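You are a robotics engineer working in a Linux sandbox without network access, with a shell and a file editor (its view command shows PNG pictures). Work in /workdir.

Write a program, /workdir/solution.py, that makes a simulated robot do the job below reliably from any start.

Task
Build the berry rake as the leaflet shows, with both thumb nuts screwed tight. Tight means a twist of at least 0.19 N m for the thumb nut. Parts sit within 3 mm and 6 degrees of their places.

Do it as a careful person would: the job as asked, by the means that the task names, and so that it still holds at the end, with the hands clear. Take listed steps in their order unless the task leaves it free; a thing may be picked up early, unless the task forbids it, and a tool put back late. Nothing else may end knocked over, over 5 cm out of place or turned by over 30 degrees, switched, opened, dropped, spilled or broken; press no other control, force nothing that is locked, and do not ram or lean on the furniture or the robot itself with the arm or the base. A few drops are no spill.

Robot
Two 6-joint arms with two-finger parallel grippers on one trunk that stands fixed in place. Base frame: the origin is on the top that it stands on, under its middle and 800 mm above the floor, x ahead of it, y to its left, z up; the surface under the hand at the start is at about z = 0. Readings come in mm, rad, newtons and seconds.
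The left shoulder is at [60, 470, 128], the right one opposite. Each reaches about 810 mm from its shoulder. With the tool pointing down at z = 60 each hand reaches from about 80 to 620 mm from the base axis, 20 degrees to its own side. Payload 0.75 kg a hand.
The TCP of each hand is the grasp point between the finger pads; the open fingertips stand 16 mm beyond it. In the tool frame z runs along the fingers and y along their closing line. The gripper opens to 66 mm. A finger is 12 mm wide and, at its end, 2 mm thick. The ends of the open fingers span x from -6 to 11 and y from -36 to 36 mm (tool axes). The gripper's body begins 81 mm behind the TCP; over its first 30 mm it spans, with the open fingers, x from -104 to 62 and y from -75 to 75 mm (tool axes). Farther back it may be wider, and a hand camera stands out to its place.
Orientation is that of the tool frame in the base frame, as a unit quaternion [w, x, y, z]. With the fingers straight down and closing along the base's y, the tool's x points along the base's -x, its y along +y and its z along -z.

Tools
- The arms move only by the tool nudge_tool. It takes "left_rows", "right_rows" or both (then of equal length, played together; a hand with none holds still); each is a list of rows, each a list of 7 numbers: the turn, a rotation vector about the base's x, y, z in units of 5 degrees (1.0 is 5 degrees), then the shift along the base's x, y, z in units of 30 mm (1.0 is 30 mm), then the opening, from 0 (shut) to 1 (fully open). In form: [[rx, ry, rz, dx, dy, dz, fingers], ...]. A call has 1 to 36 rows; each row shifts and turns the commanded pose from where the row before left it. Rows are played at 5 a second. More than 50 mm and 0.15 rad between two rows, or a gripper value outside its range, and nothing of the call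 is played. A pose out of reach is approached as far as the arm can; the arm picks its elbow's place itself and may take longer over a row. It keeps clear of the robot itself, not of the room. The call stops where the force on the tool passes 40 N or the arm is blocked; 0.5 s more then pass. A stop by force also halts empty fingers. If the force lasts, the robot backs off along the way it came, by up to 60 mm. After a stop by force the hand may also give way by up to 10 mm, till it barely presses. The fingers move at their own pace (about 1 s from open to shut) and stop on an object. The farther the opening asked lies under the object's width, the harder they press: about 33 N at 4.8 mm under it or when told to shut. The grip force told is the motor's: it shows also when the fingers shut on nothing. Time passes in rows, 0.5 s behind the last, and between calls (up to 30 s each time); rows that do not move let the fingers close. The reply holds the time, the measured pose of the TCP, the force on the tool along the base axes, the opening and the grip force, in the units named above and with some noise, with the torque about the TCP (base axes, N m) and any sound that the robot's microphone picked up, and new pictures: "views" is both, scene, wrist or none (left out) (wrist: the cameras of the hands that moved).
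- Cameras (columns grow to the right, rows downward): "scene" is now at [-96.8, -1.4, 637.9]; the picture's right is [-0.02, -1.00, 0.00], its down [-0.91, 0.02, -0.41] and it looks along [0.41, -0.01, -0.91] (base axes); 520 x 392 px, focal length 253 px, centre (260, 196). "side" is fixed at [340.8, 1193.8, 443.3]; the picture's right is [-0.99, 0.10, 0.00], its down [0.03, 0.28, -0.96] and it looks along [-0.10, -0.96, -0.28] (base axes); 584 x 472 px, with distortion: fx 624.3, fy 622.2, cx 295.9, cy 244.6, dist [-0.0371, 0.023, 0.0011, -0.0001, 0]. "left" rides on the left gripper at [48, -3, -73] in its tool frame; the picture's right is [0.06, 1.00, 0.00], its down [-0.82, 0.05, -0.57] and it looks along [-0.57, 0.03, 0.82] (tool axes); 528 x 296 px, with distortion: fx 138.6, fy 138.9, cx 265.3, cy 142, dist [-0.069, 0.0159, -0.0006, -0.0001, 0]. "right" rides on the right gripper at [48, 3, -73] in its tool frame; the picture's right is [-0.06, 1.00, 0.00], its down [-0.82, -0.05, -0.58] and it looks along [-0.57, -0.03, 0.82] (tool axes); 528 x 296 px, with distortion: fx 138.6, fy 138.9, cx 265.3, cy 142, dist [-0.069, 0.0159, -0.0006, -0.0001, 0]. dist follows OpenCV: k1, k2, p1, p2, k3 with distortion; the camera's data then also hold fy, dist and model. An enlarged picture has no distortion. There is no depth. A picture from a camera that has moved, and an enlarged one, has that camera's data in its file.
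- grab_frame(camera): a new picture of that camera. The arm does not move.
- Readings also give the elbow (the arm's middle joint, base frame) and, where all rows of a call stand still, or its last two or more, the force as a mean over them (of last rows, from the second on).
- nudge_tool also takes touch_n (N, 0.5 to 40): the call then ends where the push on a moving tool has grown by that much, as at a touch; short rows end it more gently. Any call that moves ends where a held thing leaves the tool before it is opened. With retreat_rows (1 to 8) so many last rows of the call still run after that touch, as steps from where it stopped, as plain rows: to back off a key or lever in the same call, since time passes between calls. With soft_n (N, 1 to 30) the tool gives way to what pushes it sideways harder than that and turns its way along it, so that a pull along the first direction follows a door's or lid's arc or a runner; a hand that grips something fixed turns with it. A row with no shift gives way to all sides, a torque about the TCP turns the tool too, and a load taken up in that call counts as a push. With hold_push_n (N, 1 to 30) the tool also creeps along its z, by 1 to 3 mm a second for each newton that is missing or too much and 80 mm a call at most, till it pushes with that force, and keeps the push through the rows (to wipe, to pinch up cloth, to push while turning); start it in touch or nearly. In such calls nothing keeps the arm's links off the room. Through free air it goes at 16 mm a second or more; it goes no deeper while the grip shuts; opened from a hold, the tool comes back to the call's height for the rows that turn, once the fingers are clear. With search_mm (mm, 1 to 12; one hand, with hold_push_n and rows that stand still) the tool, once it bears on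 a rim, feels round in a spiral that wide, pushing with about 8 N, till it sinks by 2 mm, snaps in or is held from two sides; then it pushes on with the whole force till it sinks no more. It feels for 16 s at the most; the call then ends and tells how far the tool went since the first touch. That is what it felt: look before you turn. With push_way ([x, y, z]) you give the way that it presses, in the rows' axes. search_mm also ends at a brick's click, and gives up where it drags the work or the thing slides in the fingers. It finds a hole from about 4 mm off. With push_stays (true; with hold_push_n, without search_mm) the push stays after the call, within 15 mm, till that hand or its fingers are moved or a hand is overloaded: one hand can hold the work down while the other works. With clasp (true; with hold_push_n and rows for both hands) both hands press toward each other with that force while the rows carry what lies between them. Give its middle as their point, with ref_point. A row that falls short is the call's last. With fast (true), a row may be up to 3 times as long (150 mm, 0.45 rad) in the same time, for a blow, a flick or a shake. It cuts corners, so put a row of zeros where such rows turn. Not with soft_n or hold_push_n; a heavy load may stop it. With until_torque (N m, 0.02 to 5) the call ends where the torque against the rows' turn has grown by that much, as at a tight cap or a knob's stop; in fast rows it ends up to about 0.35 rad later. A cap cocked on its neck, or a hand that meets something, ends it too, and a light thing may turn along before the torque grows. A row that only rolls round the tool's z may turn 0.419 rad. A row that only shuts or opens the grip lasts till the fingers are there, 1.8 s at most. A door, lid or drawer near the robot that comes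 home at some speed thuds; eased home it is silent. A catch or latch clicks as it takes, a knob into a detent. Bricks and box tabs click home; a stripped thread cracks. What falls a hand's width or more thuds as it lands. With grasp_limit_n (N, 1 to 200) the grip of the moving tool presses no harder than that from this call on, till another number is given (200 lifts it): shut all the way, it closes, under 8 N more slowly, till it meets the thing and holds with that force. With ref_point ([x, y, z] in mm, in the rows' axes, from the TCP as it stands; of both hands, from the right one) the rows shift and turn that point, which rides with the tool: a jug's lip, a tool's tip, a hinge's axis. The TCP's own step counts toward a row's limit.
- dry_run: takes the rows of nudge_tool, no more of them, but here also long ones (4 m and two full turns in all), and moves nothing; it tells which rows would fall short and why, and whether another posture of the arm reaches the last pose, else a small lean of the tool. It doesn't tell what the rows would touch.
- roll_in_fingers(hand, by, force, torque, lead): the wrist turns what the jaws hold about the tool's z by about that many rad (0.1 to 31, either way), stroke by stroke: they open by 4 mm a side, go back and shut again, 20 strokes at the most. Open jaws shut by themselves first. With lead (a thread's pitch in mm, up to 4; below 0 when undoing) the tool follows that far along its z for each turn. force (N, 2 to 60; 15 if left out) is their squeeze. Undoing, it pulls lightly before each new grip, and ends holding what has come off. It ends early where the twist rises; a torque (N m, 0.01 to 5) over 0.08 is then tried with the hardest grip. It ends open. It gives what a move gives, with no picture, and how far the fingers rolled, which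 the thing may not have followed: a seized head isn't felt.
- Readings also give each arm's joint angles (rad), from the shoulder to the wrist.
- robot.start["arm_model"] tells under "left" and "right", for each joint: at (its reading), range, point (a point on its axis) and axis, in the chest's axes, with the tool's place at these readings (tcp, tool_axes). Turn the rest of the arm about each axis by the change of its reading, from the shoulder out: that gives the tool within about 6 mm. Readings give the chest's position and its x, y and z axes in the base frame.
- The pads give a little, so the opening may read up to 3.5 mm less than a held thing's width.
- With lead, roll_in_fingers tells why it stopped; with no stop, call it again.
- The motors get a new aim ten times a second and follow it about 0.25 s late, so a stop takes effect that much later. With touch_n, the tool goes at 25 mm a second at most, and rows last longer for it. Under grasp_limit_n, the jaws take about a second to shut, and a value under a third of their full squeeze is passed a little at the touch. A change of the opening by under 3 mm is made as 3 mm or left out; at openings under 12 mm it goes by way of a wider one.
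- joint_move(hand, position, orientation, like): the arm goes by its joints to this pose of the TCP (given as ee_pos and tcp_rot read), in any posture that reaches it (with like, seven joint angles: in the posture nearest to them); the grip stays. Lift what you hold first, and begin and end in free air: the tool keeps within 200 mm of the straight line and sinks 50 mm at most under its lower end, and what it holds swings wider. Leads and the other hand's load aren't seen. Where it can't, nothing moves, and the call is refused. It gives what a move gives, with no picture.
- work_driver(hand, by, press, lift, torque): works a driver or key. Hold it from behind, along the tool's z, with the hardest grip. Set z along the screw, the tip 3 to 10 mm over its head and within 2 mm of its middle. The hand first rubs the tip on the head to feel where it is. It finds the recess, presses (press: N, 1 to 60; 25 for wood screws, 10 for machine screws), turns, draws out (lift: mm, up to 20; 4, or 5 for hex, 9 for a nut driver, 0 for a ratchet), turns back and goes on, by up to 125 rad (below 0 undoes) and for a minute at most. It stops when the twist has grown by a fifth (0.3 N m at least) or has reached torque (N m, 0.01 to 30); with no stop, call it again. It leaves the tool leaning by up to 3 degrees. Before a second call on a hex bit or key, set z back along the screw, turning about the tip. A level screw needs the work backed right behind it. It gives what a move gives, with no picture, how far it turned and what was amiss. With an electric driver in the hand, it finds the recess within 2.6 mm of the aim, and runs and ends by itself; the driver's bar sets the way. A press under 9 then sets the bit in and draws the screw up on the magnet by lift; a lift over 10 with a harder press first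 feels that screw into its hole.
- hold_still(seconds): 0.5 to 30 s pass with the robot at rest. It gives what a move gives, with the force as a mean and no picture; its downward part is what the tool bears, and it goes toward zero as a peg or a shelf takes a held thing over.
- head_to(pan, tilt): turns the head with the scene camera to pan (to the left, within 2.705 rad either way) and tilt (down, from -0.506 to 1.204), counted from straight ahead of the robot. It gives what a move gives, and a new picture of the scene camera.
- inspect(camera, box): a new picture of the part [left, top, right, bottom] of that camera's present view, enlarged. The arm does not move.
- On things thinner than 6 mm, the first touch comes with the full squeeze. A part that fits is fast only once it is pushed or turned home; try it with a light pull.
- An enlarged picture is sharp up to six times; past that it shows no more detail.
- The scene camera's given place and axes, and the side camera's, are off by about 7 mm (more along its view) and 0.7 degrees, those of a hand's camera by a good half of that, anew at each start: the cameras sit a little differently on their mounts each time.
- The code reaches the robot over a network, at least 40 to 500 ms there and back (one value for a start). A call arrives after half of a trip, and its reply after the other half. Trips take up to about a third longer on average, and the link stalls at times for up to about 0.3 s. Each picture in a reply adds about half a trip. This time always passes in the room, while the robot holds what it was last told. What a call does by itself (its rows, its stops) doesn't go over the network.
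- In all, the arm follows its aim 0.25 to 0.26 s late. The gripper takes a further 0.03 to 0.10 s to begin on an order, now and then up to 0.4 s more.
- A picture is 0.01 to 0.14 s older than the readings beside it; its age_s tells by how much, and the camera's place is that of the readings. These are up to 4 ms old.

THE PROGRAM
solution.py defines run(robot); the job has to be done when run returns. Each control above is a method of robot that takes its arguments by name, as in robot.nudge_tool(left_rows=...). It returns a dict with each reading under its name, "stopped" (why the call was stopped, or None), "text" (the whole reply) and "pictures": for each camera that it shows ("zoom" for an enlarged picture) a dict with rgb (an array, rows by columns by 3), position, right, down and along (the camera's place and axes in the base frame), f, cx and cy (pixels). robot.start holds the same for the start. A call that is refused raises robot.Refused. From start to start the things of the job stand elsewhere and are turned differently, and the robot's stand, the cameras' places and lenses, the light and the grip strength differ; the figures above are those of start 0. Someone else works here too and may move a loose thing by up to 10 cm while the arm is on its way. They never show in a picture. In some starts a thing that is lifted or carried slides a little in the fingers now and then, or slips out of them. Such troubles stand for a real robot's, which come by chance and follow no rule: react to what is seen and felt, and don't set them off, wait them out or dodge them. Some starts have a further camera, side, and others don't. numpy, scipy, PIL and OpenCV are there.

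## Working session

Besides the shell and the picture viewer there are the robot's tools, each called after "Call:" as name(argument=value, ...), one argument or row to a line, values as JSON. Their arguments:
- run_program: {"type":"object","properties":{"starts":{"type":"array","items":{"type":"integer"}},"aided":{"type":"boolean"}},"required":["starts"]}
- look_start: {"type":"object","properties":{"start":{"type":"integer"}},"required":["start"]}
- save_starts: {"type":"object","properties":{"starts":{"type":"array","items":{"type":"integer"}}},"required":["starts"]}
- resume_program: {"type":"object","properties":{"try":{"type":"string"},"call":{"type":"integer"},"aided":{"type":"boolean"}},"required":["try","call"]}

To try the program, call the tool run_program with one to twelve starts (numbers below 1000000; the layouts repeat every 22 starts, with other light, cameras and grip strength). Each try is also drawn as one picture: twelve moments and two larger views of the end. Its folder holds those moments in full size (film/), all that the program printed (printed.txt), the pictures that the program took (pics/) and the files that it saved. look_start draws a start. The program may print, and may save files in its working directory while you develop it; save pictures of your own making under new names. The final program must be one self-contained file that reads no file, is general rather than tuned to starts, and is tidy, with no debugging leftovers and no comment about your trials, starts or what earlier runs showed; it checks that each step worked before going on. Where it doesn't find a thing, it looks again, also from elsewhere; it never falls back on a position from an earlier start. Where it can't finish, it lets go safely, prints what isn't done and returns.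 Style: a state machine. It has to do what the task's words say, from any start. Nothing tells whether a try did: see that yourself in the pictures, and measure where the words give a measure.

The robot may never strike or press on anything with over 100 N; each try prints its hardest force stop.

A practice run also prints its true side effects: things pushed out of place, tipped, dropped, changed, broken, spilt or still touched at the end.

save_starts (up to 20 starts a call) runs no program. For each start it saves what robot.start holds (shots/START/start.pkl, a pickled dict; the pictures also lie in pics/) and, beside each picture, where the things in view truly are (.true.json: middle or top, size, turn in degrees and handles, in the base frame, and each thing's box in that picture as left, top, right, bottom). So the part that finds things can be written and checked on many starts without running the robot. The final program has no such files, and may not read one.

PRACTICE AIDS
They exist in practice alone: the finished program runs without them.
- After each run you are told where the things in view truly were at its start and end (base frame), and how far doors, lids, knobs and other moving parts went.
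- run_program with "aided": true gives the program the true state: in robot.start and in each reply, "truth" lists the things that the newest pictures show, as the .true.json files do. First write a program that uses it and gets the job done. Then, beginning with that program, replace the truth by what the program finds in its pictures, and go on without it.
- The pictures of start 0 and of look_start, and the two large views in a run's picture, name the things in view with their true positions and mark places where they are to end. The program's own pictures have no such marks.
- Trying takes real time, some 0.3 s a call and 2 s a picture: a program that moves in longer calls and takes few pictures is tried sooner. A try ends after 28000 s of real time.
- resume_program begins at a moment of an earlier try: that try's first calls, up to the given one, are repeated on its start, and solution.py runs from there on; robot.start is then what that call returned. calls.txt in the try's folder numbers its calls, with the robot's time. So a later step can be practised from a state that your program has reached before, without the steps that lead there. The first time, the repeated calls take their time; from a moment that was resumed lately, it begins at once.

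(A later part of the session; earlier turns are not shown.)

```bash
cd /workdir && ls && wc -l src/*.py && cat build.sh && cat dev/x4.py && cat dev/hooks.py
```

```text
build.sh
dev
old
pics
runs
shots
solution.py
src
start0
tools
   206 src/10_geom.py
   283 src/20_vision.py
   150 src/25_parts.py
   231 src/30_kinds.py
   345 src/40_arm.py
   224 src/50_head.py
   237 src/60_plan.py
   607 src/70_hand.py
   375 src/80_job.py
  2658 total
#!/bin/bash
# usage: build.sh [extra dev files]
cd /workdir; cat src/*.py "$@" > solution.py; python3 -c "import ast;ast.parse(open('solution.py').read())"


def run(robot):
    global LOUD; LOUD = True
    job, state = restore(robot, '/workdir/runs/042_start114/state_1322.pkl')
    job.run(State.CENTRE_GATE)


# ======== DEV HOOKS
import pickle, sys, time, os
from PIL import Image
_LAST = [0]; _LOG = open('log.txt', 'w'); _N = [0, 0]; _JOB = [None]; _TRUTH = {}
def log(*a):
    j = _JOB[0]
    print('[%d %.0f]' % (_N[0], j.link.readings['clock'] if j else 0), *a, file=_LOG, flush=True)
np.set_printoptions(suppress=True, linewidth=200, precision=2)
def tw(t): return np.r_[np.degrees(t[:3]), t[3:]].round(2)
_print = print
def print(*a, **k):
    if 'file' in k: return _print(*a, **k)
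    log('PRINT', *a)
    if str(a[0]).startswith(('not done', 'the rake is')) or LOUD: _print('[%d]' % _N[0], *a)
LOUD = False
_call = Link.call
def call(self, tool, **k):
    _N[0] += 1
    r = _call(self, tool, **k)
    t = r.get('truth')
    if t:
        _TRUTH['now'] = t if isinstance(t, list) else t['things']
    if r.get('stopped'): log('STOPPED', tool, r['stopped'])
    if tool not in ('nudge_tool', 'inspect', 'head_to', 'grab_frame') or 'ound' in r['text']: log('TEXT', tool, {a: b for a, b in k.items() if 'rows' not in a}, ' / '.join(l for l in r['text'].split('\n') if not l.startswith(('left_', 'right_', 'chest', 'head', 'clock')))[:400])
    return r
Link.call = call
def _overlay(view, group, T, occ, name):
    im = (255 * (view.rgb / 255) ** 0.7).astype(np.uint8); s = 1.5
    im = cv2.resize(im, None, fx=s, fy=s, interpolation=cv2.INTER_CUBIC)
    o = Outline(view, group, T, occ, 900)
    for u, v in o.at(T)[1] if len(o.P) else ():
        cv2.circle(im, (int(((u + .5) * s - .5) * 16), int(((v + .5) * s - .5) * 16)), 12, (0, 255, 0), -1, cv2.LINE_AA, 4)
    Image.fromarray(im).save(name, quality=88)
_search = Fitter.search
def _fsearch(self, *a, **k):
    f = _search(self, *a, **k); who = sys._getframe(1).f_code.co_name
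    if who == 'fitted':
        who = sys._getframe(2).f_code.co_name
        if a[0] in (200, 150, 400):
            if f.match > _LAST[0] + 0.02: log('  wide', who, '%.2f' % f.match, tw(twist_between(self.guess, f.T, self.pivot)))
            return f
    _LAST[0] = f.match; _N[1] += 1
    name = 'f%03d_%s.jpg' % (_N[1], who)
    log('  fit', name, 'match %.2f n %d' % (f.match, f.count), tw(twist_between(self.guess, f.T, self.pivot)))
    _overlay(self.views[0], self.group, f.T, self.occluders, name)
    return f
Fitter.search = _fsearch
_identify = identify
def identify(view, part, point, world, fingers=()):
    f = _identify(view, part, point, world, fingers); _N[1] += 1; name = 'f%03d_identify.jpg' % _N[1]
    if f.T is not None:
        log('  identify', name, part.name, 'match %.2f n %d' % (f.match, f.count), apply(f.T, part.shape.middle), 'yaw %.0f tilt %.0f' % (yaw_of(f.T), tilt_of(f.T)))
        _overlay(view, [(part.shape, np.eye(4))], f.T, [], name)
    return f
_settle = Arm.settle
def settle(self, goal, within, points=((TIP_X, 0, TIP_Z),), *a, **k):
    n = _N[0]; r = _settle(self, goal, within, points, *a, **k)
    if not r or _N[0] - n > 3 or min(within) < 0.8: log('  settle', r, _N[0] - n, (apply(self.tool, points) - apply(goal, points)).round(1).tolist())
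    return r
_drive = Arm.drive; _DR = open('drives.pkl', 'wb')
def drive(self, path, chosen=None, *a, **k):
    q0, aim0, s0 = self.q, self.aim, self.slack; r = _drive(self, path, chosen, *a, **k)
    pickle.dump(dict(arm=self.name, n=_N[0], who=sys._getframe(2).f_code.co_name, q0=q0, q1=self.q, want=path[-1], rows=len(path), chosen=chosen, s0=s0, aim0=aim0, aim1=self.aim, play=self._play(), F=self.force), _DR); _DR.flush()
    return r
Arm.drive = drive
Arm.settle = settle
_move = Arm.move
def move(self, goal, *a, **k):
    before = self.tool; r = _move(self, goal, *a, **k)
    if sys._getframe(1).f_code.co_name in ('sink', 'slot_in', 'let_down'):
        log('    ', sys._getframe(1).f_code.co_name, '%.1f>%.1f' % (before[2, 3] - goal[2, 3], before[2, 3] - self.tool[2, 3]), tw(twist_between(goal, self.tool))[3:5].round(1), 'F', self.force.round(0))
    return r
Arm.move = move
_grip = Arm.grip
def grip(self, o, **k):
    r = _grip(self, o, **k)
    if sys._getframe(1).f_code.co_name == 'stroke': return r
    log('  grip %.1f -> %.1f force %.0f' % (o, r, self.link.readings[self.name + '_gripper_force'])); return r
Arm.grip = grip
_roll = Arm.roll
def roll(self, angle, *a, **k):
    q = self.q[5]; r = _roll(self, angle, *a, **k)
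    if k.get('until_torque', 0) not in (0, 0.12) or r: log('  roll %.0f went %.0f' % (angle, np.degrees(self.q[5] - q)), k, 'M', self.link.readings[self.name + '_moment'][2], 'F', self.force, 'open', self.opening, 'z %.1f' % self.tool[2, 3], bool(r))
    return r
Arm.roll = roll
def _nuts():
    t = _TRUTH.get('now', []); b = [x for x in t if x['name'] == 'rake body']
    return b and [int(wrap(x['yaw'] - b[0]['yaw'])) for x in sorted(t, key=lambda x: x['centre'][1]) if x['name'] == 'thumb nut' and x['centre'][2] > 90]
_cs = Hand.check_seated
def check_seated(self, part, seat):
    r = _cs(self, part, seat)
    if sys._getframe(1).f_code.co_name != 'sight_nut': log('  off', part.name, tw(np.kron(np.eye(2), self.world.body[:3, :3].T) @ r), _nuts())
    return r
Hand.check_seated = check_seated
_sh = Hand.sight_held
def sight_held(self, *a, **k):
    before = self.arm.in_hand; r = _sh(self, *a, **k); t = tw(twist_between(before, self.arm.in_hand, np.array([TIP_X, 0, TIP_Z - 4])))
    if sys._getframe(1).f_code.co_name in ('fit_on', 'slot_in'): log('  heights', self.heights_over(sys._getframe(1).f_locals['seat']).round(1))
    if np.abs(t[:3]).max() > 4 or np.abs(t[3:]).max() > 2.5: log('PRINT slid', self.arm.held.name, t.round(0))
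    return r
Hand.sight_held = sight_held
_ci = Hand.sight_nut
def sight_nut(self, nut):
    T = self.arm.tool; h = _ci(self, nut); log('  nut in tool', apply(inv(T), nut.middle()).round(1), 'h %.1f' % h[0], 'yaw %.0f' % (yaw_of(inv(self.world.body) @ nut.T) % 30), _nuts(), [a % 30 for a in _nuts() or []]); return h
Hand.sight_nut = sight_nut
_rl = Arm.relax
def relax(self, bias):
    T = self.tool; b = self.bias(); _rl(self, bias); who = sys._getframe(1).f_code.co_name
    log('  relax', who, 'push', (self.chain(self.q)[1][3:] @ (b - bias)).round(1), 'moved', (self.tool - T)[:3, 3].round(1), 'F', self.force.round(0))
Arm.relax = relax
_mb = World.move_body
def move_body(self, T):
    _mb(self, T); log('  body', T[:3, 3].round(1), 'yaw %.1f tilt %.1f' % (yaw_of(T), tilt_of(T)))
World.move_body = move_body
def _dump(job, name):
    w = job.world
    d = dict(n=_N[0], state=name, number=job.number, board=w.board, body=w.body, corr=job.head.correction, whole=job.head.whole,
             parts={k: (p.T, p.seat, p.screwed) for k, p in w.parts.items()}, start={k: v for k, v in job.link.robot.start.items() if k != 'truth'}, hands={})
    d['whole'] = None if d['whole'] is None else dict(vars(d['whole']))
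    d['start']['pictures'] = {k: v for k, v in d['start']['pictures'].items() if k in ('left', 'right')}
    for k, h in job.hands.items():
        a = h.arm
        d['hands'][k] = dict(error=a.error, covariance=a.covariance, slack=a.slack, order=a.order, aim=a.aim, in_hand=a.in_hand, held=a.held and a.held.name, pinch=h.pinch and tuple(h.pinch), q=a.q)
    t = job.transfer
    d['transfer'] = t and (t.cost, t.part.name, t.arm.name, tuple(t.pinch), t.start, t.goal, t.seat)
    pickle.dump(d, open('state_%d.pkl' % _N[0], 'wb'))
def restore(robot, path):
    d = pickle.load(open(path, 'rb')); now = robot.start
    class R:
        start = d['start']; Refused = robot.Refused
        def __getattr__(s, n): return getattr(robot, n)
    job = Job(R()); _JOB[0] = job; w = job.world; _N[0] = d['n']
    job.link.readings = now if 'left_ee_pos' in now else job.link.call('hold_still', seconds=0.5)
    job.number, w.board, w.body, job.head.correction = d['number'], d['board'], d['body'], d['corr']
    job.head.whole = View.__new__(View); vars(job.head.whole).update(d['whole'])
    for k, v in d['parts'].items(): w.parts[k].T, w.parts[k].seat, w.parts[k].screwed = v; w.parts[k].tight = v[2]
    for k, v in d['hands'].items():
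        h = job.hands[k]; a = h.arm
        a.error, a.covariance, a.slack, a.order, a.aim, a.in_hand = (v[x] for x in ('error', 'covariance', 'slack', 'order', 'aim', 'in_hand'))
        h.calibrated = True; a.held = v['held'] and w.parts[v['held']]; h.pinch = v['pinch'] and Pinch(*v['pinch']); a.read()
    t = d['transfer']
    job.transfer = t and Transfer(t[0], w.parts[t[1]], job.hands[t[2]].arm, Pinch(*t[3]), *t[4:])
    return job, State[d['state'].upper()]
for _s in State:
    if _s is not State.END:
        def _wrap(name, f):
            def g(self):
                _JOB[0] = self
                t = self.transfer
                log('==', name.upper(), '' if name not in ('pick',) else '%s %s cost %.1f lean %.0f yaw %.0f ->' % (t.part.name, t.arm.name, t.cost, np.degrees(np.arccos(-t.pinch.tool[2, 2])), yaw_of(t.start @ t.pinch.tool @ pose(ry=180))) + str(t.goal if t.goal is None else t.goal[:3, 3]) + ' tilt %.0f' % tilt_of(t.start))
                if name in ('locate', 'pick', 'fit', 'screw', 'recover', 'set_down', 'verify', 'finish', 'retighten', 'regrip', 'hand_over'): _dump(self, name)
                return f(self)
            return g
        setattr(Job, _s.name.lower(), _wrap(_s.name.lower(), getattr(Job, _s.name.lower())))
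_owu = other_way_round
def other_way_round(*a):
    r = _owu(*a); log('  other way up %.2f' % r); return r
_mp = Planner.take_over
def _take_over(self, part, giver, held, seat):
    r = _mp(self, part, giver, held, seat)
    if sys._getframe(1).f_code.co_name == 'hand_over': log('  take over', r and (r.arm.name, round(r.cost, 1), r.start[:3, 3].round(0), apply(r.pinch.tool, (TIP_X, 0, TIP_Z)).round(0), r.pinch.tool[:3, 2].round(2), giver.solve(r.start @ held.tool), r.arm.solve(r.start @ r.pinch.tool), r.seat is not None))
    return r
Planner.take_over = _take_over
_call2 = Link.call
def call2(self, tool, **k):
    r = _call2(self, tool, **k)
    if 'out of reach' in r['text']: log('PRINT OOR', r['text'][r['text'].index('out of reach'):][:170].split('\n')[0][48:])
    return r
Link.call = call2
_spills = spills
def spills(view, part, T, world):
    r = _spills(view, part, T, world)
    if r: log('  spills', part.name, apply(T, part.shape.middle).round(0), 'tilt %.0f' % tilt_of(T))
    return r
_call3 = Link.call
def call3(self, tool, **k):
    r = _call3(self, tool, **k)
    if "the robot's body" in r['text']:
        name = 'left' if 'left_rows' in k else 'right'
        log('PRINT BODY', [l for l in r['text'].split('\n') if "robot's body" in l][0][:330], r[name + '_ee_pos'], r[name + '_tcp_rot'], r[name + '_joint angles'])
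    return r
Link.call = call3
```

```bash
cd /workdir && cat src/80_job.py
```

```text
# ---------------------------------------------------------------- the job

Step = namedtuple('Step', 'name parts seat')
SIDES, NUTS = ('near side', 'far side'), ('first nut', 'second nut')
STEPS = (Step('comb', ('comb',), COMB_SEAT),
         Step('right side', SIDES, SIDE_SEATS['right']),
         Step('left side', SIDES, SIDE_SEATS['left']),
         Step('gate', ('gate',), GATE_SEAT),
         Step('top board', ('top',), TOP_SEAT),
         Step('handle', ('handle',), HANDLE_SEAT),
         Step('right nut', NUTS, NUT_SEATS['right']),
         Step('left nut', NUTS, NUT_SEATS['left']))


class State(Enum):
    SURVEY = auto()
    CALIBRATE = auto()
    CHOOSE = auto()
    LOCATE = auto()
    SCOUT = auto()
    PLAN = auto()
    PICK = auto()
    HAND_OVER = auto()
    SET_DOWN = auto()
    FIT = auto()
    VERIFY = auto()
    SCREW = auto()
    RETIGHTEN = auto()
    CENTRE_GATE = auto()
    RECOVER = auto()
    REGRIP = auto()
    GIVE_UP = auto()
    FINISH = auto()
    END = auto()


class Job:
    """The state machine; each state is the method of its name and returns the next state."""
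    PATIENCE = 11               # setbacks that one step may meet with
    # Places to look down from, in the board's frame: x, y and the tool's yaw.
    LOOKOUTS = {'right': ((-110, -20, 0), (30, -130, 90), (30, 130, -90),
                          (-110, -260, 0), (40, -260, 0), (110, 0, 180)),
                'left': ((-110, 180, 0), (40, 200, 0), (-110, 400, 0), (40, 400, 0))}

    def __init__(self, robot):
        self.link, self.world = Link(robot), World()
        self.head = Head(self.link, self.world)
        self.hands = {name: Hand(Arm(self.link, name), self.world) for name in ('right', 'left')}
        self.troubles = (Setback, robot.Refused, np.linalg.LinAlgError, cv2.error)
        self.number = self.transfer = None
        self.setbacks = self.plans = self.pushes = 0
        self.failed, self.scouted = [], False

    def run(self, state=State.SURVEY):
        while state is not State.END:
            try:
                state = getattr(self, state.name.lower())()
            except self.troubles as trouble:
                print('%s: %s' % (state.name.lower(), trouble))
                self.setbacks += 1
                if state in (State.PICK, State.HAND_OVER, State.SET_DOWN, State.FIT, State.VERIFY):
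                    self.failed.append(self.transfer)
                state = State.RECOVER if self.setbacks <= self.PATIENCE else State.GIVE_UP

    # ---- what is known

    @property
    def step(self):
        return STEPS[self.number]

    @property
    def hand(self):
        return self.hands[self.transfer.arm.name]

    def planner(self):
        return Planner(self.world, [hand.arm for hand in self.hands.values()], self.failed)

    def fitted(self, step):
        """The part that sits at this step's seat, if any."""
        for name in step.parts:
            part = self.world.parts[name]
            if part.seat is not None and np.allclose(part.seat[:3, 3], step.seat[:3, 3], atol=1):
                return part
        return None

    def done(self, step):
        part = self.fitted(step)
        return part is not None and (part.screwed or part.shape is not NUT)

    def candidates(self):
        """The parts that may serve for the present step."""
        taken = [self.fitted(step) for step in STEPS[:self.number]]
        return [self.world.parts[name] for name in self.step.parts if self.world.parts[name] not in taken]

    def park(self, but=None):
        for hand in self.hands.values():
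            if hand is not but:
                hand.park()

    def onward(self):
        """The state that takes the held part on."""
        if self.transfer.goal is None:
            return State.HAND_OVER
        return State.SET_DOWN if self.transfer.seat is None else State.FIT

    def beside(self, other, action):
        """Does something with one hand while the other one counts as standing in the room."""
        self.world.other_hand = gripper_shapes(other.arm.tool, other.arm.opening)
        try:
            action()
        finally:
            self.world.other_hand = []

    def hand_at(self, nut):
        """Brings the nearest hand that reaches a nut on its stud over it."""
        able = [hand for hand in self.hands.values() if hand.nut_grip(nut.seat, THREAD_LENGTH) is not None]
        if not able:
            raise Setback('no hand reaches the %s' % nut.name)
        hand = min(able, key=lambda hand: np.linalg.norm(hand.arm.tool[:3, 3] - nut.middle()))
        self.park(but=hand)
        hand.go_over_nut(nut)
        return hand

    def add_leads(self, plan):
        """A part that fell right over the place that it came from or was going to may be lying there."""
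        part = plan.part
        if len(part.leads) == 1:
            places = [plan.start]
            if plan.seat is not None:
                places.append(self.world.body @ shifted(plan.seat, z=part.kind.proud))
            part.leads[:0] = [T for T in places if np.linalg.norm(T[:2, 3] - part.leads[0][:2, 3]) < 15]

    def is_home(self, part, seat):
        """Looks whether the part sits at this seat, and notes it if it does."""
        off = self.hand.check_seated(part, shifted(seat, z=part.kind.proud))
        distance = np.linalg.norm(off[3:])
        turn, most = (tilt_of(part.T), 8) if part.shape is NUT else (np.degrees(np.linalg.norm(off[:3])), 4)
        print('the %s sits %.1f mm and %.1f degrees off its place' % (part.name, distance, turn))
        highest = apply(inv(self.world.body @ seat) @ part.T, part.kind.marks)[:, 2].max() - part.kind.proud
        if distance < 2.5 and turn < most and highest < 3.2:
            part.seat = seat
        return part.seat is not None

    def fell_into_seat(self):
        """Whether the part that is about to be picked up already sits where it is to go."""
        part, seat = self.transfer.part, self.transfer.seat
        if seat is None or part.seat is not None:
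            return False
        found = inv(self.world.body) @ part.T
        seat = min(alike(part, seat), key=lambda like: angle_between(like, found))
        off = twist_between(shifted(seat, z=part.kind.proud), found, apply(seat, part.shape.middle))
        return np.linalg.norm(off[3:]) < 5 and np.linalg.norm(off[:3]) < 0.3 and self.is_home(part, seat)

    # ---- the states

    def survey(self):
        self.park()
        self.head.find_board()
        for name in ('comb',) + NUTS:
            self.world.parts[name].T = self.head.search(self.world.parts[name])
        return State.CALIBRATE

    def calibrate(self):
        for hand in reversed(self.hands.values()):
            if not hand.calibrated:
                hand.calibrate()
                hand.park()
        return State.CHOOSE

    def choose(self):
        number = next((n for n, step in enumerate(STEPS) if not self.done(step)), len(STEPS))
        if number != self.number:
            self.number, self.setbacks, self.plans, self.failed = number, 0, 0, []
        if number == len(STEPS):
            return State.RETIGHTEN
        return State.LOCATE if self.fitted(self.step) is None else State.SCREW

    def locate(self):
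        """Makes sure of where the parts for this step lie, and of the loose ones that could be in their way."""
        self.park()
        self.scouted = False
        wanted = self.candidates()
        loose = [self.world.parts[name] for name in NUTS if self.number < 3]
        missing = []
        for part in wanted + loose:
            if part.seat is None and (part.T is None or self.head.confirm(part, part.T, spread(2, 2, 2, 2)) is None):
                part.T, part.leads = None, part.leads or ([] if part.T is None else [part.T])
                missing.append(part)
        for part in missing:
            part.T = self.head.search(part)
        return State.SCOUT if all(part.T is None for part in wanted) or self.setbacks in (3, 5, 7, 9) else State.PLAN

    def scout(self):
        """Looks for the parts with a hand's camera: where the head saw them, and then all over the board."""
        self.scouted = True
        for part in self.candidates():
            if part.seat is None:
                part.T = next((T for T in self.sightings(part) if T is not None), part.T)
        if all(part.T is None for part in self.candidates()):
            raise Setback('no %s is to be seen' % self.step.name)
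        return State.PLAN

    def sightings(self, part):
        """What each hand in turn sees of the part."""
        rounds = [(self.hands[name], [(*apply(self.world.board, (x, y, 0))[:2], yaw) for x, y, yaw in places])
                  for name, places in self.LOOKOUTS.items()]
        if part.T is not None:
            x, y, _ = part.middle()
            hand = self.hands['left' if y > 0 else 'right']
            rounds.insert(0, (hand, [(x, y, yaw * -hand.arm.side) for yaw in (0, 90, -60)]))
        for hand, places in rounds:
            self.park(but=hand)
            yield hand.scout(part, places)

    def plan(self):
        self.plans += 1
        if self.plans > 8 + 3 * self.setbacks:
            raise Setback('no headway is made with the %s' % self.step.name)
        world, planner = self.world, self.planner()
        wanted = [part for part in self.candidates() if part.T is not None]
        blocking = [part for part in world.parts.values() if self.number < 3
                    and part.loose() and part.shape is NUT and world.in_the_way(part, part.T)]
        self.transfer = blocking and planner.aside(blocking[0]) or planner.step(wanted, self.step.seat)
        if self.transfer is not None:
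            return State.PICK
        if self.scouted:
            raise Setback('no grip serves for the %s' % self.step.name)
        return State.SCOUT

    def pick(self):
        self.park(but=self.hand)
        if not self.hand.approach(self.transfer):
            return State.PLAN
        if self.fell_into_seat():
            return State.CHOOSE
        self.hand.pick(self.transfer)
        return self.onward()

    def hand_over(self):
        """Rights a part that had fallen over by passing it to the other hand."""
        giver, part = self.hand, self.transfer.part
        plan = self.planner().take_over(part, giver.arm, giver.present_pinch(), self.step.seat)
        if plan is None:
            return State.REGRIP
        taker = spare = self.hands[plan.arm.name]
        giver.hold_up(plan.start)
        try:
            self.beside(giver, lambda: taker.take_over(part, plan.pinch))
            self.transfer, spare = plan, giver
        finally:
            self.beside(self.hand, spare.back_away)
            part.T = None
        taker.check_hold()
        taker.sight_held()
        return self.onward()

    def set_down(self):
        self.hand.set_down(self.transfer.goal)
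        return State.CHOOSE

    def fit(self):
        (self.hand.slot_in if self.transfer.part.shape is SIDE else self.hand.fit_on)(self.transfer.seat)
        self.hand.let_go()
        return State.VERIFY

    def verify(self):
        part, seat = self.transfer.part, self.transfer.seat
        if not self.is_home(part, levelled(seat, seat[2, 3])):
            raise Setback('the %s is not home' % part.name)
        return State.CHOOSE

    def screw(self):
        nut = self.fitted(self.step)
        hand = self.hand_at(nut)
        hand.run_down(nut)
        hand.snug(nut)
        nut.tight = hand.tighten(nut, 2)
        hand.let_go()
        off = hand.check_seated(nut, nut.seat)
        print('the %s is %s, %.1f mm over its place' % (self.step.name, 'tight' if nut.tight else 'down', off[5]))
        if off[5] > 2.0:
            raise Setback('the %s has stuck short of the handle' % self.step.name)
        if not nut.tight and not self.setbacks:
            raise Setback('the fingers slip on the %s' % self.step.name)
        nut.screwed = True
        return State.CHOOSE

    def retighten(self):
        """Tries the first nut again, now that the second one presses on the handle too."""
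        nut = self.fitted(STEPS[-2])
        hand = self.hand_at(nut)
        nut.tight = hand.tighten(nut, 1)
        hand.let_go()
        return State.CENTRE_GATE

    def centre_gate(self):
        """The gate is free to slide along its axle; if it has, it is pushed back to the middle."""
        self.park()
        self.head.find_rake()
        off = self.head.gate_offset()
        print('the gate hangs %.1f mm off the middle' % abs(off))
        if abs(off) < 1.5 + 0.2 * self.pushes:
            return State.FINISH
        if self.pushes == 6:
            return State.GIVE_UP
        self.pushes += 1
        self.hands['left' if off > 0 else 'right'].push_axle()
        return State.CENTRE_GATE

    def recover(self):
        """Gets the hands clear, finds the rake again and goes on with what is still held."""
        if self.number is None:
            return State.SURVEY
        for hand in self.hands.values():
            hand.draw_back()
        self.park()
        self.head.find_rake()
        if self.transfer is None:
            return State.CHOOSE
        if self.hand.arm.held is None:
            self.add_leads(self.transfer)
            return State.CHOOSE
        hand, goal, again = self.hand, self.transfer.goal, sum(plan is self.transfer for plan in self.failed) % 2
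        if hand.sight_held(needed=False) and again and not hand.askew() and (goal is None or hand.can_set(goal, 20)):
            return self.onward()
        return State.REGRIP

    def regrip(self):
        """Puts down a part that lies badly in the fingers; one that can't stand is pressed square, if that works."""
        hand = self.hand
        release = hand.arm.held.shape not in (SIDE, GATE) or tilt_of(hand.pinch.lie) > 1 or hand.vain_presses >= 2
        place = self.planner().way_down(hand.arm, hand.present_pinch() if release else hand.pinch)
        if place is None:
            raise Setback('no place serves to put the %s down' % hand.arm.held.name)
        if release:
            hand.set_down(place)
            return State.CHOOSE
        hand.square_up(place)
        return State.FIT

    def give_up(self):
        """Lays down what is held and gets the hands clear, as far as that can be done."""
        for hand in self.hands.values():
            for action in (hand.draw_back, lambda: self.lay_down(hand), hand.park):
                try:
                    if hand.calibrated and (hand.arm.held is not None or not hand.parked()):
                        action()
                except self.troubles as trouble:
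                    print('give_up: %s' % trouble)
        left = [step.name for step in STEPS if not self.done(step)]
        print('not done: ' + (', '.join(left) or 'the last check of the nuts and the gate'))
        return State.END

    def lay_down(self, hand):
        if hand.arm.held is not None:
            place = self.planner().way_down(hand.arm, hand.present_pinch())
            if place is not None:
                hand.travel(hand.above(place @ inv(hand.arm.in_hand), 25, 12))
            hand.sink(hand.lowest(hand.arm.tool) + BOARD_TOP, 4.0)
            hand.ease()
            hand.let_go()

    def finish(self):
        unsure = [step.name for step in STEPS[-2:] if not self.fitted(step).tight]
        if unsure:
            print('not done: the full torque on the ' + ' and the '.join(unsure))
        else:
            print('the rake is built and both nuts are tight')
        return State.END


def run(robot):
    Job(robot).run()
```

```bash
cd /workdir && cat src/70_hand.py | sed -n 1,330p
```

```text
# ---------------------------------------------------------------- what a hand does

class Hand:
    """The skills of one arm."""
    # Views of the board for calibration, in the board's frame: x, y, z, yaw, lean.
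    LOOKS = {'right': ((0, -20, 150, 0, 0), (32, -40, 150, 90, 0), (40, -230, 130, 90, 0), (0, -130, 140, 180, 0),
                       (-50, -40, 140, 0, 25), (30, -30, 140, -70, 0), (-40, 150, 120, 40, 20)),
             'left': ((0, 240, 140, 0, 0), (40, 150, 140, -90, 0), (30, 330, 120, -90, 0), (-20, 60, 150, -50, 20),
                      (20, 220, 130, 70, 0), (0, 40, 150, 0, 0))}
    ON_NUT, ROUND_NUT = 24.7, 34.0

    def __init__(self, arm, world):
        self.arm, self.world, self.pinch = arm, world, None
        self.calibrated, self.drag = False, 3.0
        self.free = None            # the arm's bias before it began to press
        self.vain_presses = 0       # how often in a row the held part has not come square
        self.rest = grasp(200, 470 * arm.side, 290, 0)

    # ---- going about

    def travel(self, goal):
        for leg in route(self.world, self.arm, goal):
            if np.abs(leg[-1] - self.arm.q).max() > 0.012:
                self.arm.drive(leg)
                self.check_hold()

    def above(self, T, height, least=0.0):
        """T raised by that height, or as much of it as the arm reaches."""
        for up in np.linspace(height, least, 6):
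            if self.arm.solve(shifted(T, z=up)) is not None:
                return shifted(T, z=up)
        raise Setback('out of reach')

    def rise(self, height, pace):
        """Goes straight up by that height or most of it; at the end of its reach the arm draws in as it rises."""
        arm = self.arm
        goals = [shifted(arm.tool, z=up) for up in np.linspace(height, height / 2, 4)]
        goal = next((T for T in goals if arm.solve(T) is not None), None)
        goal = within_reach(arm, goals[0]) if goal is None else goal
        if goal is not None:
            arm.move(goal, pace)

    def parked(self):
        return np.linalg.norm(self.arm.tool[:3, 3] - self.rest[:3, 3]) < 40

    def park(self):
        arm = self.arm
        if self.parked():
            return
        if self.world.board is not None:
            return self.travel(self.rest)
        arm.move(within_reach(arm, shifted(arm.tool, z=self.rest[2, 3] - arm.tool[2, 3])), 30)
        arm.move(self.rest, 35)

    def go_over(self, tool):
        """Goes to about this pose, higher if something stands there; False if it can't."""
        arm = self.arm
        for up in (0, 35, 70):
            goal = within_reach(arm, shifted(tool, z=up))
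            if goal is not None and elbow_room(self.world, arm, arm.solve(goal)) > 25:
                self.travel(goal)
                arm.send([], rest=1)
                return True
        return False

    def calibrate(self):
        """Learns the arm's and its camera's errors from several views of the board."""
        arm, world = self.arm, self.world
        group = [(shape, T) for shape, T in world.standing() if shape not in (COMB, NUT)]
        fingers_seen, good = arm.sight_fingers(), 0
        for look in self.LOOKS[arm.name]:
            if not self.go_over(world.board @ grasp(*look)):
                continue
            view = arm.view()
            pivot = arm.tool[:3, 3]
            fitter = Fitter([view], group, np.eye(4), arm.doubt(), arm.finger_masks(), pivot)
            fit = fitter.search(100 if good < 2 else 20)
            if fit.good(0.42, 120):
                arm.learn(arm.q, inv(fit.T) @ view.place, pivot, fit.evidence)
                good += 1
            fingers_seen = fingers_seen or arm.sight_fingers()
        self.calibrated = good >= 3 and fingers_seen
        if not self.calibrated:
            raise Setback('the %s arm could not be calibrated' % arm.name)

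    # ---- looking

    def view_of(self, shape, T, margin=12.0):
        grown = shape.corners + margin * np.sign(shape.corners - shape.middle)
        return self.close_up(apply(T, grown))

    def close_up(self, points):
        """A picture of the points; those behind the camera count as drawn forward."""
        camera = self.arm.tool @ self.arm.mount()
        local = apply(inv(camera), points)
        local[:, 2] = np.maximum(local[:, 2], 30)
        return self.arm.view(apply(camera, local))

    def scout(self, part, places):
        """Looks for a part from over these places in turn (x, y and the tool's yaw); returns its pose or None."""
        arm = self.arm
        for x, y, yaw in places:
            if self.go_over(grasp(x, y, 120, yaw)):
                T = search(self.world, part, [arm.view()], self.close_up, arm.finger_masks())
                if T is not None:
                    return T
        return None

    def sight_part(self, part, sigma, view=None):
        """Refits a part that should lie about where it was last seen; False if it doesn't show there."""
        view = view or self.view_of(part.shape, part.T, 10 + 1.5 * sigma[3])
        hiding = self.arm.finger_masks() + self.world.standing(part)
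        sigma = np.maximum(sigma, spread(0, part.kind.spin, 0, 0))
        fit = Fitter([view], part.shape, part.T, sigma, hiding, part.middle(), part.T).search()
        seen = borne_out(view, part, fit, self.arm.finger_masks(), 0.38)
        if seen:
            part.T = self.world.settled(part, fit.T)
        return seen

    def lies_reversed(self, part, tool):
        """Looks steeply down on a part, from near this pose: whether it lies the other way round than was thought."""
        x, y, z = apply(part.T, part.kind.twin.turn[:3, 3] / 2)
        looks = [grasp(x, y, z + 45, yaw_of(part.T @ pose(rz=yaw)), lean)
                 for lean in (0, -15, -30, -42) for yaw in (90, -90)]
        reached = [T for T in looks if self.arm.solve(T) is not None]
        look = min(reached, key=lambda T: angle_between(T, tool), default=tool)
        lead = 0.0
        for up in (0, 20, -8):
            if abs(lead) < 0.08 and self.go_over(shifted(look, z=up)):
                view = self.view_of(part.shape, part.T, 19)
                if self.sight_part(part, spread(4, 4, 6, 7), view):
                    lead += other_way_round(view, part, self.arm.finger_masks() + self.world.standing(part))
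        part.doubtful = lead > -0.08
        return lead > 0.04

    def sight_held(self, more=(), needed=True):
        """Measures how the part lies in the fingers: about as it did, or else slid or turned between the pads."""
        arm, part = self.arm, self.arm.held
        views = [self.view_of(part.shape, arm.tool @ arm.in_hand, 9), *more]
        sway = 2.0 if part.shape in (GATE, HANDLE, NUT) else 0.5
        pivot = apply(arm.tool, (TIP_X, 0, TIP_Z - 4))
        hiding = arm.finger_masks() + [(shape, self.world.body @ seat) for shape, seat in self.world.rake(part)]

        def fitted(guess, turn, slide, tries, keep):
            sigma = np.r_[np.radians([sway, turn, 1.0]), slide, 0.5, slide]
            return Fitter(views, part.shape, guess, sigma, hiding, pivot, arm.tool).search(tries, keep)

        fit = fitted(arm.tool @ arm.in_hand, 3.0, 2.0, 40, 6)
        for _ in range(2):
            slid = fitted(fit.T, 13.0, 5.0, 200, 10)
            if slid.match < fit.match + 0.04:
                break
            fit = fitted(slid.T, 3.0, 2.0, 20, 3)
        seen = borne_out(views[0], part, fit, arm.finger_masks(), 0.33)
        if seen:
            arm.in_hand = inv(arm.tool) @ fit.T
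        elif needed:
            raise Setback('the %s does not show in the fingers' % part.name)
        return seen

    def sight_rake(self, more=(), without=None):
        """Measures where the rake stands: roughly by all of it, then finely by its body."""
        arm, world = self.arm, self.world
        views = [self.view_of(BODY, world.body, 5), *more]
        hiding = arm.finger_masks() + ([(arm.held.shape, arm.tool @ arm.in_hand)] if arm.held else [])
        if without is not None:
            hiding.append((without.shape, without.T))
        pivot, rake = apply(world.body, (0, 0, 40)), world.rake(without)

        def fitted(guess, yaw, lateral, tries):
            sigma = spread(0.4, yaw, lateral, 0.7)
            return Fitter(views, rake, levelled(guess, BOARD_TOP), sigma, hiding, pivot).search(tries)

        fit = fitted(world.body, 1.5, 3, 30)
        if not fit.good(0.5, 60):
            fit = max(fit, fitted(fitted(world.body, 5, 9, 150).T, 1.5, 3, 10), key=lambda f: f.match)
        if not fit.good(0.33, 60):
            raise Setback('the rake does not show where it stood')
        hiding += [(shape, fit.T @ seat) for shape, seat in rake[1:]]
        fitter = Fitter(views, BODY, levelled(fit.T, BOARD_TOP), spread(0.15, 0.4, 0.6, 0.25), hiding, pivot)
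        world.move_body(fitter.refine(fit.T).T)

    # ---- holding

    def holds(self):
        return self.arm.opening > self.pinch.width - 5

    def present_pinch(self):
        return self.pinch._replace(tool=inv(self.arm.in_hand))

    def askew(self):
        """Whether the held part has turned far between the pads."""
        return angle_between(inv(self.arm.in_hand), self.pinch.tool) > np.radians(10)

    def can_set(self, T, lift):
        """Whether the held part, as it now lies in the fingers, can be lowered to T from that height."""
        return effort(self.world, self.arm, self.arm.held, T, self.present_pinch(), lift) is not None

    def check_hold(self):
        if self.arm.held is not None and not self.holds():
            raise Setback('the %s has left the fingers' % self.arm.held.name)

    def sink(self, depth, firmness=8.0, step=3.0, overrun=10.0):
        """Lowers the tool by that depth, or till it is borne with so many newtons beyond the joints' drag.

        The aim goes no farther than the overrun beyond a tool that has stopped.
        """
        arm = self.arm
        start, short = arm.tool, 0.0
        self.free = arm.bias() if self.free is None else self.free
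        while start[2, 3] - arm.tool[2, 3] < depth - 0.6:
            gone = start[2, 3] - arm.tool[2, 3]
            down = min(step, depth - gone + 0.3)
            arm.move(shifted(start, z=-gone - down))
            went = start[2, 3] - arm.tool[2, 3] - gone
            if went > 0.6 * down:
                short, self.free = 0.0, arm.bias() if arm.force[2] < self.drag + 2.5 else self.free
                self.drag += 0.25 * np.clip(arm.force[2] - self.drag, -2, 1)
            else:
                short += down - went
            if short > overrun or (short > 2.5 and arm.force[2] > self.drag + firmness):
                break

    def ease(self):
        """Stops pressing, without lifting."""
        free, self.free = self.free, None
        if free is not None:
            self.arm.relax(free)

    def approach(self, plan):
        """Goes over the part and looks; returns whether the planned pinch still serves."""
        arm, part, pinch = self.arm, plan.part, plan.pinch
        part.T, arm.order = plan.start, min(pinch.width + 14, arm.FULL_OPENING)
        if part.doubtful and self.lies_reversed(part, part.T @ pinch.tool):
            part.T = part.T @ part.kind.twin.turn
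            return False
        self.travel(self.above(part.T @ pinch.tool, 45, 25))
        if not self.sight_part(part, spread(4, 4, 6, 7)):
            raise Setback('the %s is not where it was' % part.name)
        if effort(self.world, arm, part, part.T, pinch, 22) is None:
            return False
        arm.settle(shifted(part.T @ pinch.tool, z=22), (2, 2, 3))
        self.sight_part(part, spread(1.5, 1.5, 1.5, 1.5))
        return True

    def pick(self, plan):
        arm, part, pinch = self.arm, plan.part, plan.pinch
        tool = part.T @ pinch.tool
        wide, narrow = (self.world.clearance(arm.cloud(tool, width), part) for width in (arm.order, pinch.width + 8))
        if wide < min(5, narrow - 1):
            arm.grip(pinch.width + 8)
        arm.settle(shifted(tool, z=13), (1, 1, 2))
        arm.settle(tool, (1, 1, 0.8), tries=8)
        if arm.tool[2, 3] > tool[2, 3] + 1.5:
            self.sink(arm.tool[2, 3] - tool[2, 3], 4.0)
            self.ease()
        self.close_on(part, pinch)
        part.T = None
        self.rise(max(28, part.kind.entry + 4), 5.0)
        self.check_hold()
        self.sight_held()

    def close_on(self, part, pinch):
        """Shuts the fingers that are round the part; for a gate that lies, they first touch the ground."""
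        arm, tool = self.arm, part.T @ pinch.tool
        if np.abs(twist_between(arm.tool, tool, apply(tool, (TIP_X, 0, TIP_Z)))[3:]).max() > 3.0:
            raise Setback('the fingers did not get round the %s' % part.name)
        if part.shape is GATE and tilt_of(pinch.lie) > 1:
            self.sink(7.0, 3.0, 2.0, 5.0)
            self.ease()
        arm.grip(0)
        if abs(arm.opening - pinch.width + 1.5) > 3.5:
            raise Setback('the fingers shut to %.1f mm on the %s' % (arm.opening, part.name))
        in_hand = inv(arm.tool) @ part.T
        in_hand[1, 3] -= apply(in_hand, apply(pinch.tool, (TIP_X, 0, TIP_Z - 4)))[1]
        arm.held, arm.in_hand, self.pinch, self.vain_presses = part, in_hand, pinch, 0
        part.seat, part.leads = None, []

    def hold_up(self, place):
        arm = self.arm
        self.travel(place @ inv(arm.in_hand))
        self.sight_held()
        arm.held.T = arm.tool @ arm.in_hand

    def take_over(self, part, pinch):
        """Takes hold of the part that the other hand holds up."""
        arm = self.arm
        arm.order = pinch.width + 14
        self.travel(part.T @ pinch.tool @ pose(z=-55))
        for back, sigma in ((25, spread(4, 4, 6, 6)), (12, spread(1.5, 1.5, 1.5, 1.5))):
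            if not self.sight_part(part, sigma):
                raise Setback('the %s does not show in the other hand' % part.name)
            arm.settle(part.T @ pinch.tool @ pose(z=-back), (1.5, 1.5, 1.5))
        arm.settle(part.T @ pinch.tool, (1, 1, 1), tries=8)
        self.close_on(part, pinch)

    def back_away(self):
        """Leaves a part to the other hand: opens, draws back the way the fingers point and goes to rest."""
        self.open_up()
        if not self.parked():
            self.arm.move(within_reach(self.arm, self.arm.tool @ pose(z=-50)), 6.0)
            self.park()

    def open_up(self):
        arm = self.arm
        if arm.held is not None:
            arm.held.T, arm.held = arm.tool @ arm.in_hand, None
        if arm.order < arm.opening - 3:
            arm.grip(max(arm.opening + 9, 20))

    def let_go(self):
        self.open_up()
        self.rise(30, 6.0)

    def draw_back(self):
        """After a setback: goes up with what it still holds, or else with open fingers."""
        arm = self.arm
        self.ease()
        if arm.held is not None and not self.holds():
            arm.held.leads, arm.held = [self.world.landing(arm.held, arm.tool @ arm.in_hand)], None
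        if arm.held is None:
            self.open_up()
        if not self.parked():
            self.rise(30, 5.0)

    def lowest(self, tool):
        """How far the held part's lowest corner is over the board with the tool at this pose."""
        return apply(tool @ self.arm.in_hand, self.arm.held.shape.cloud)[:, 2].min() - BOARD_TOP
```

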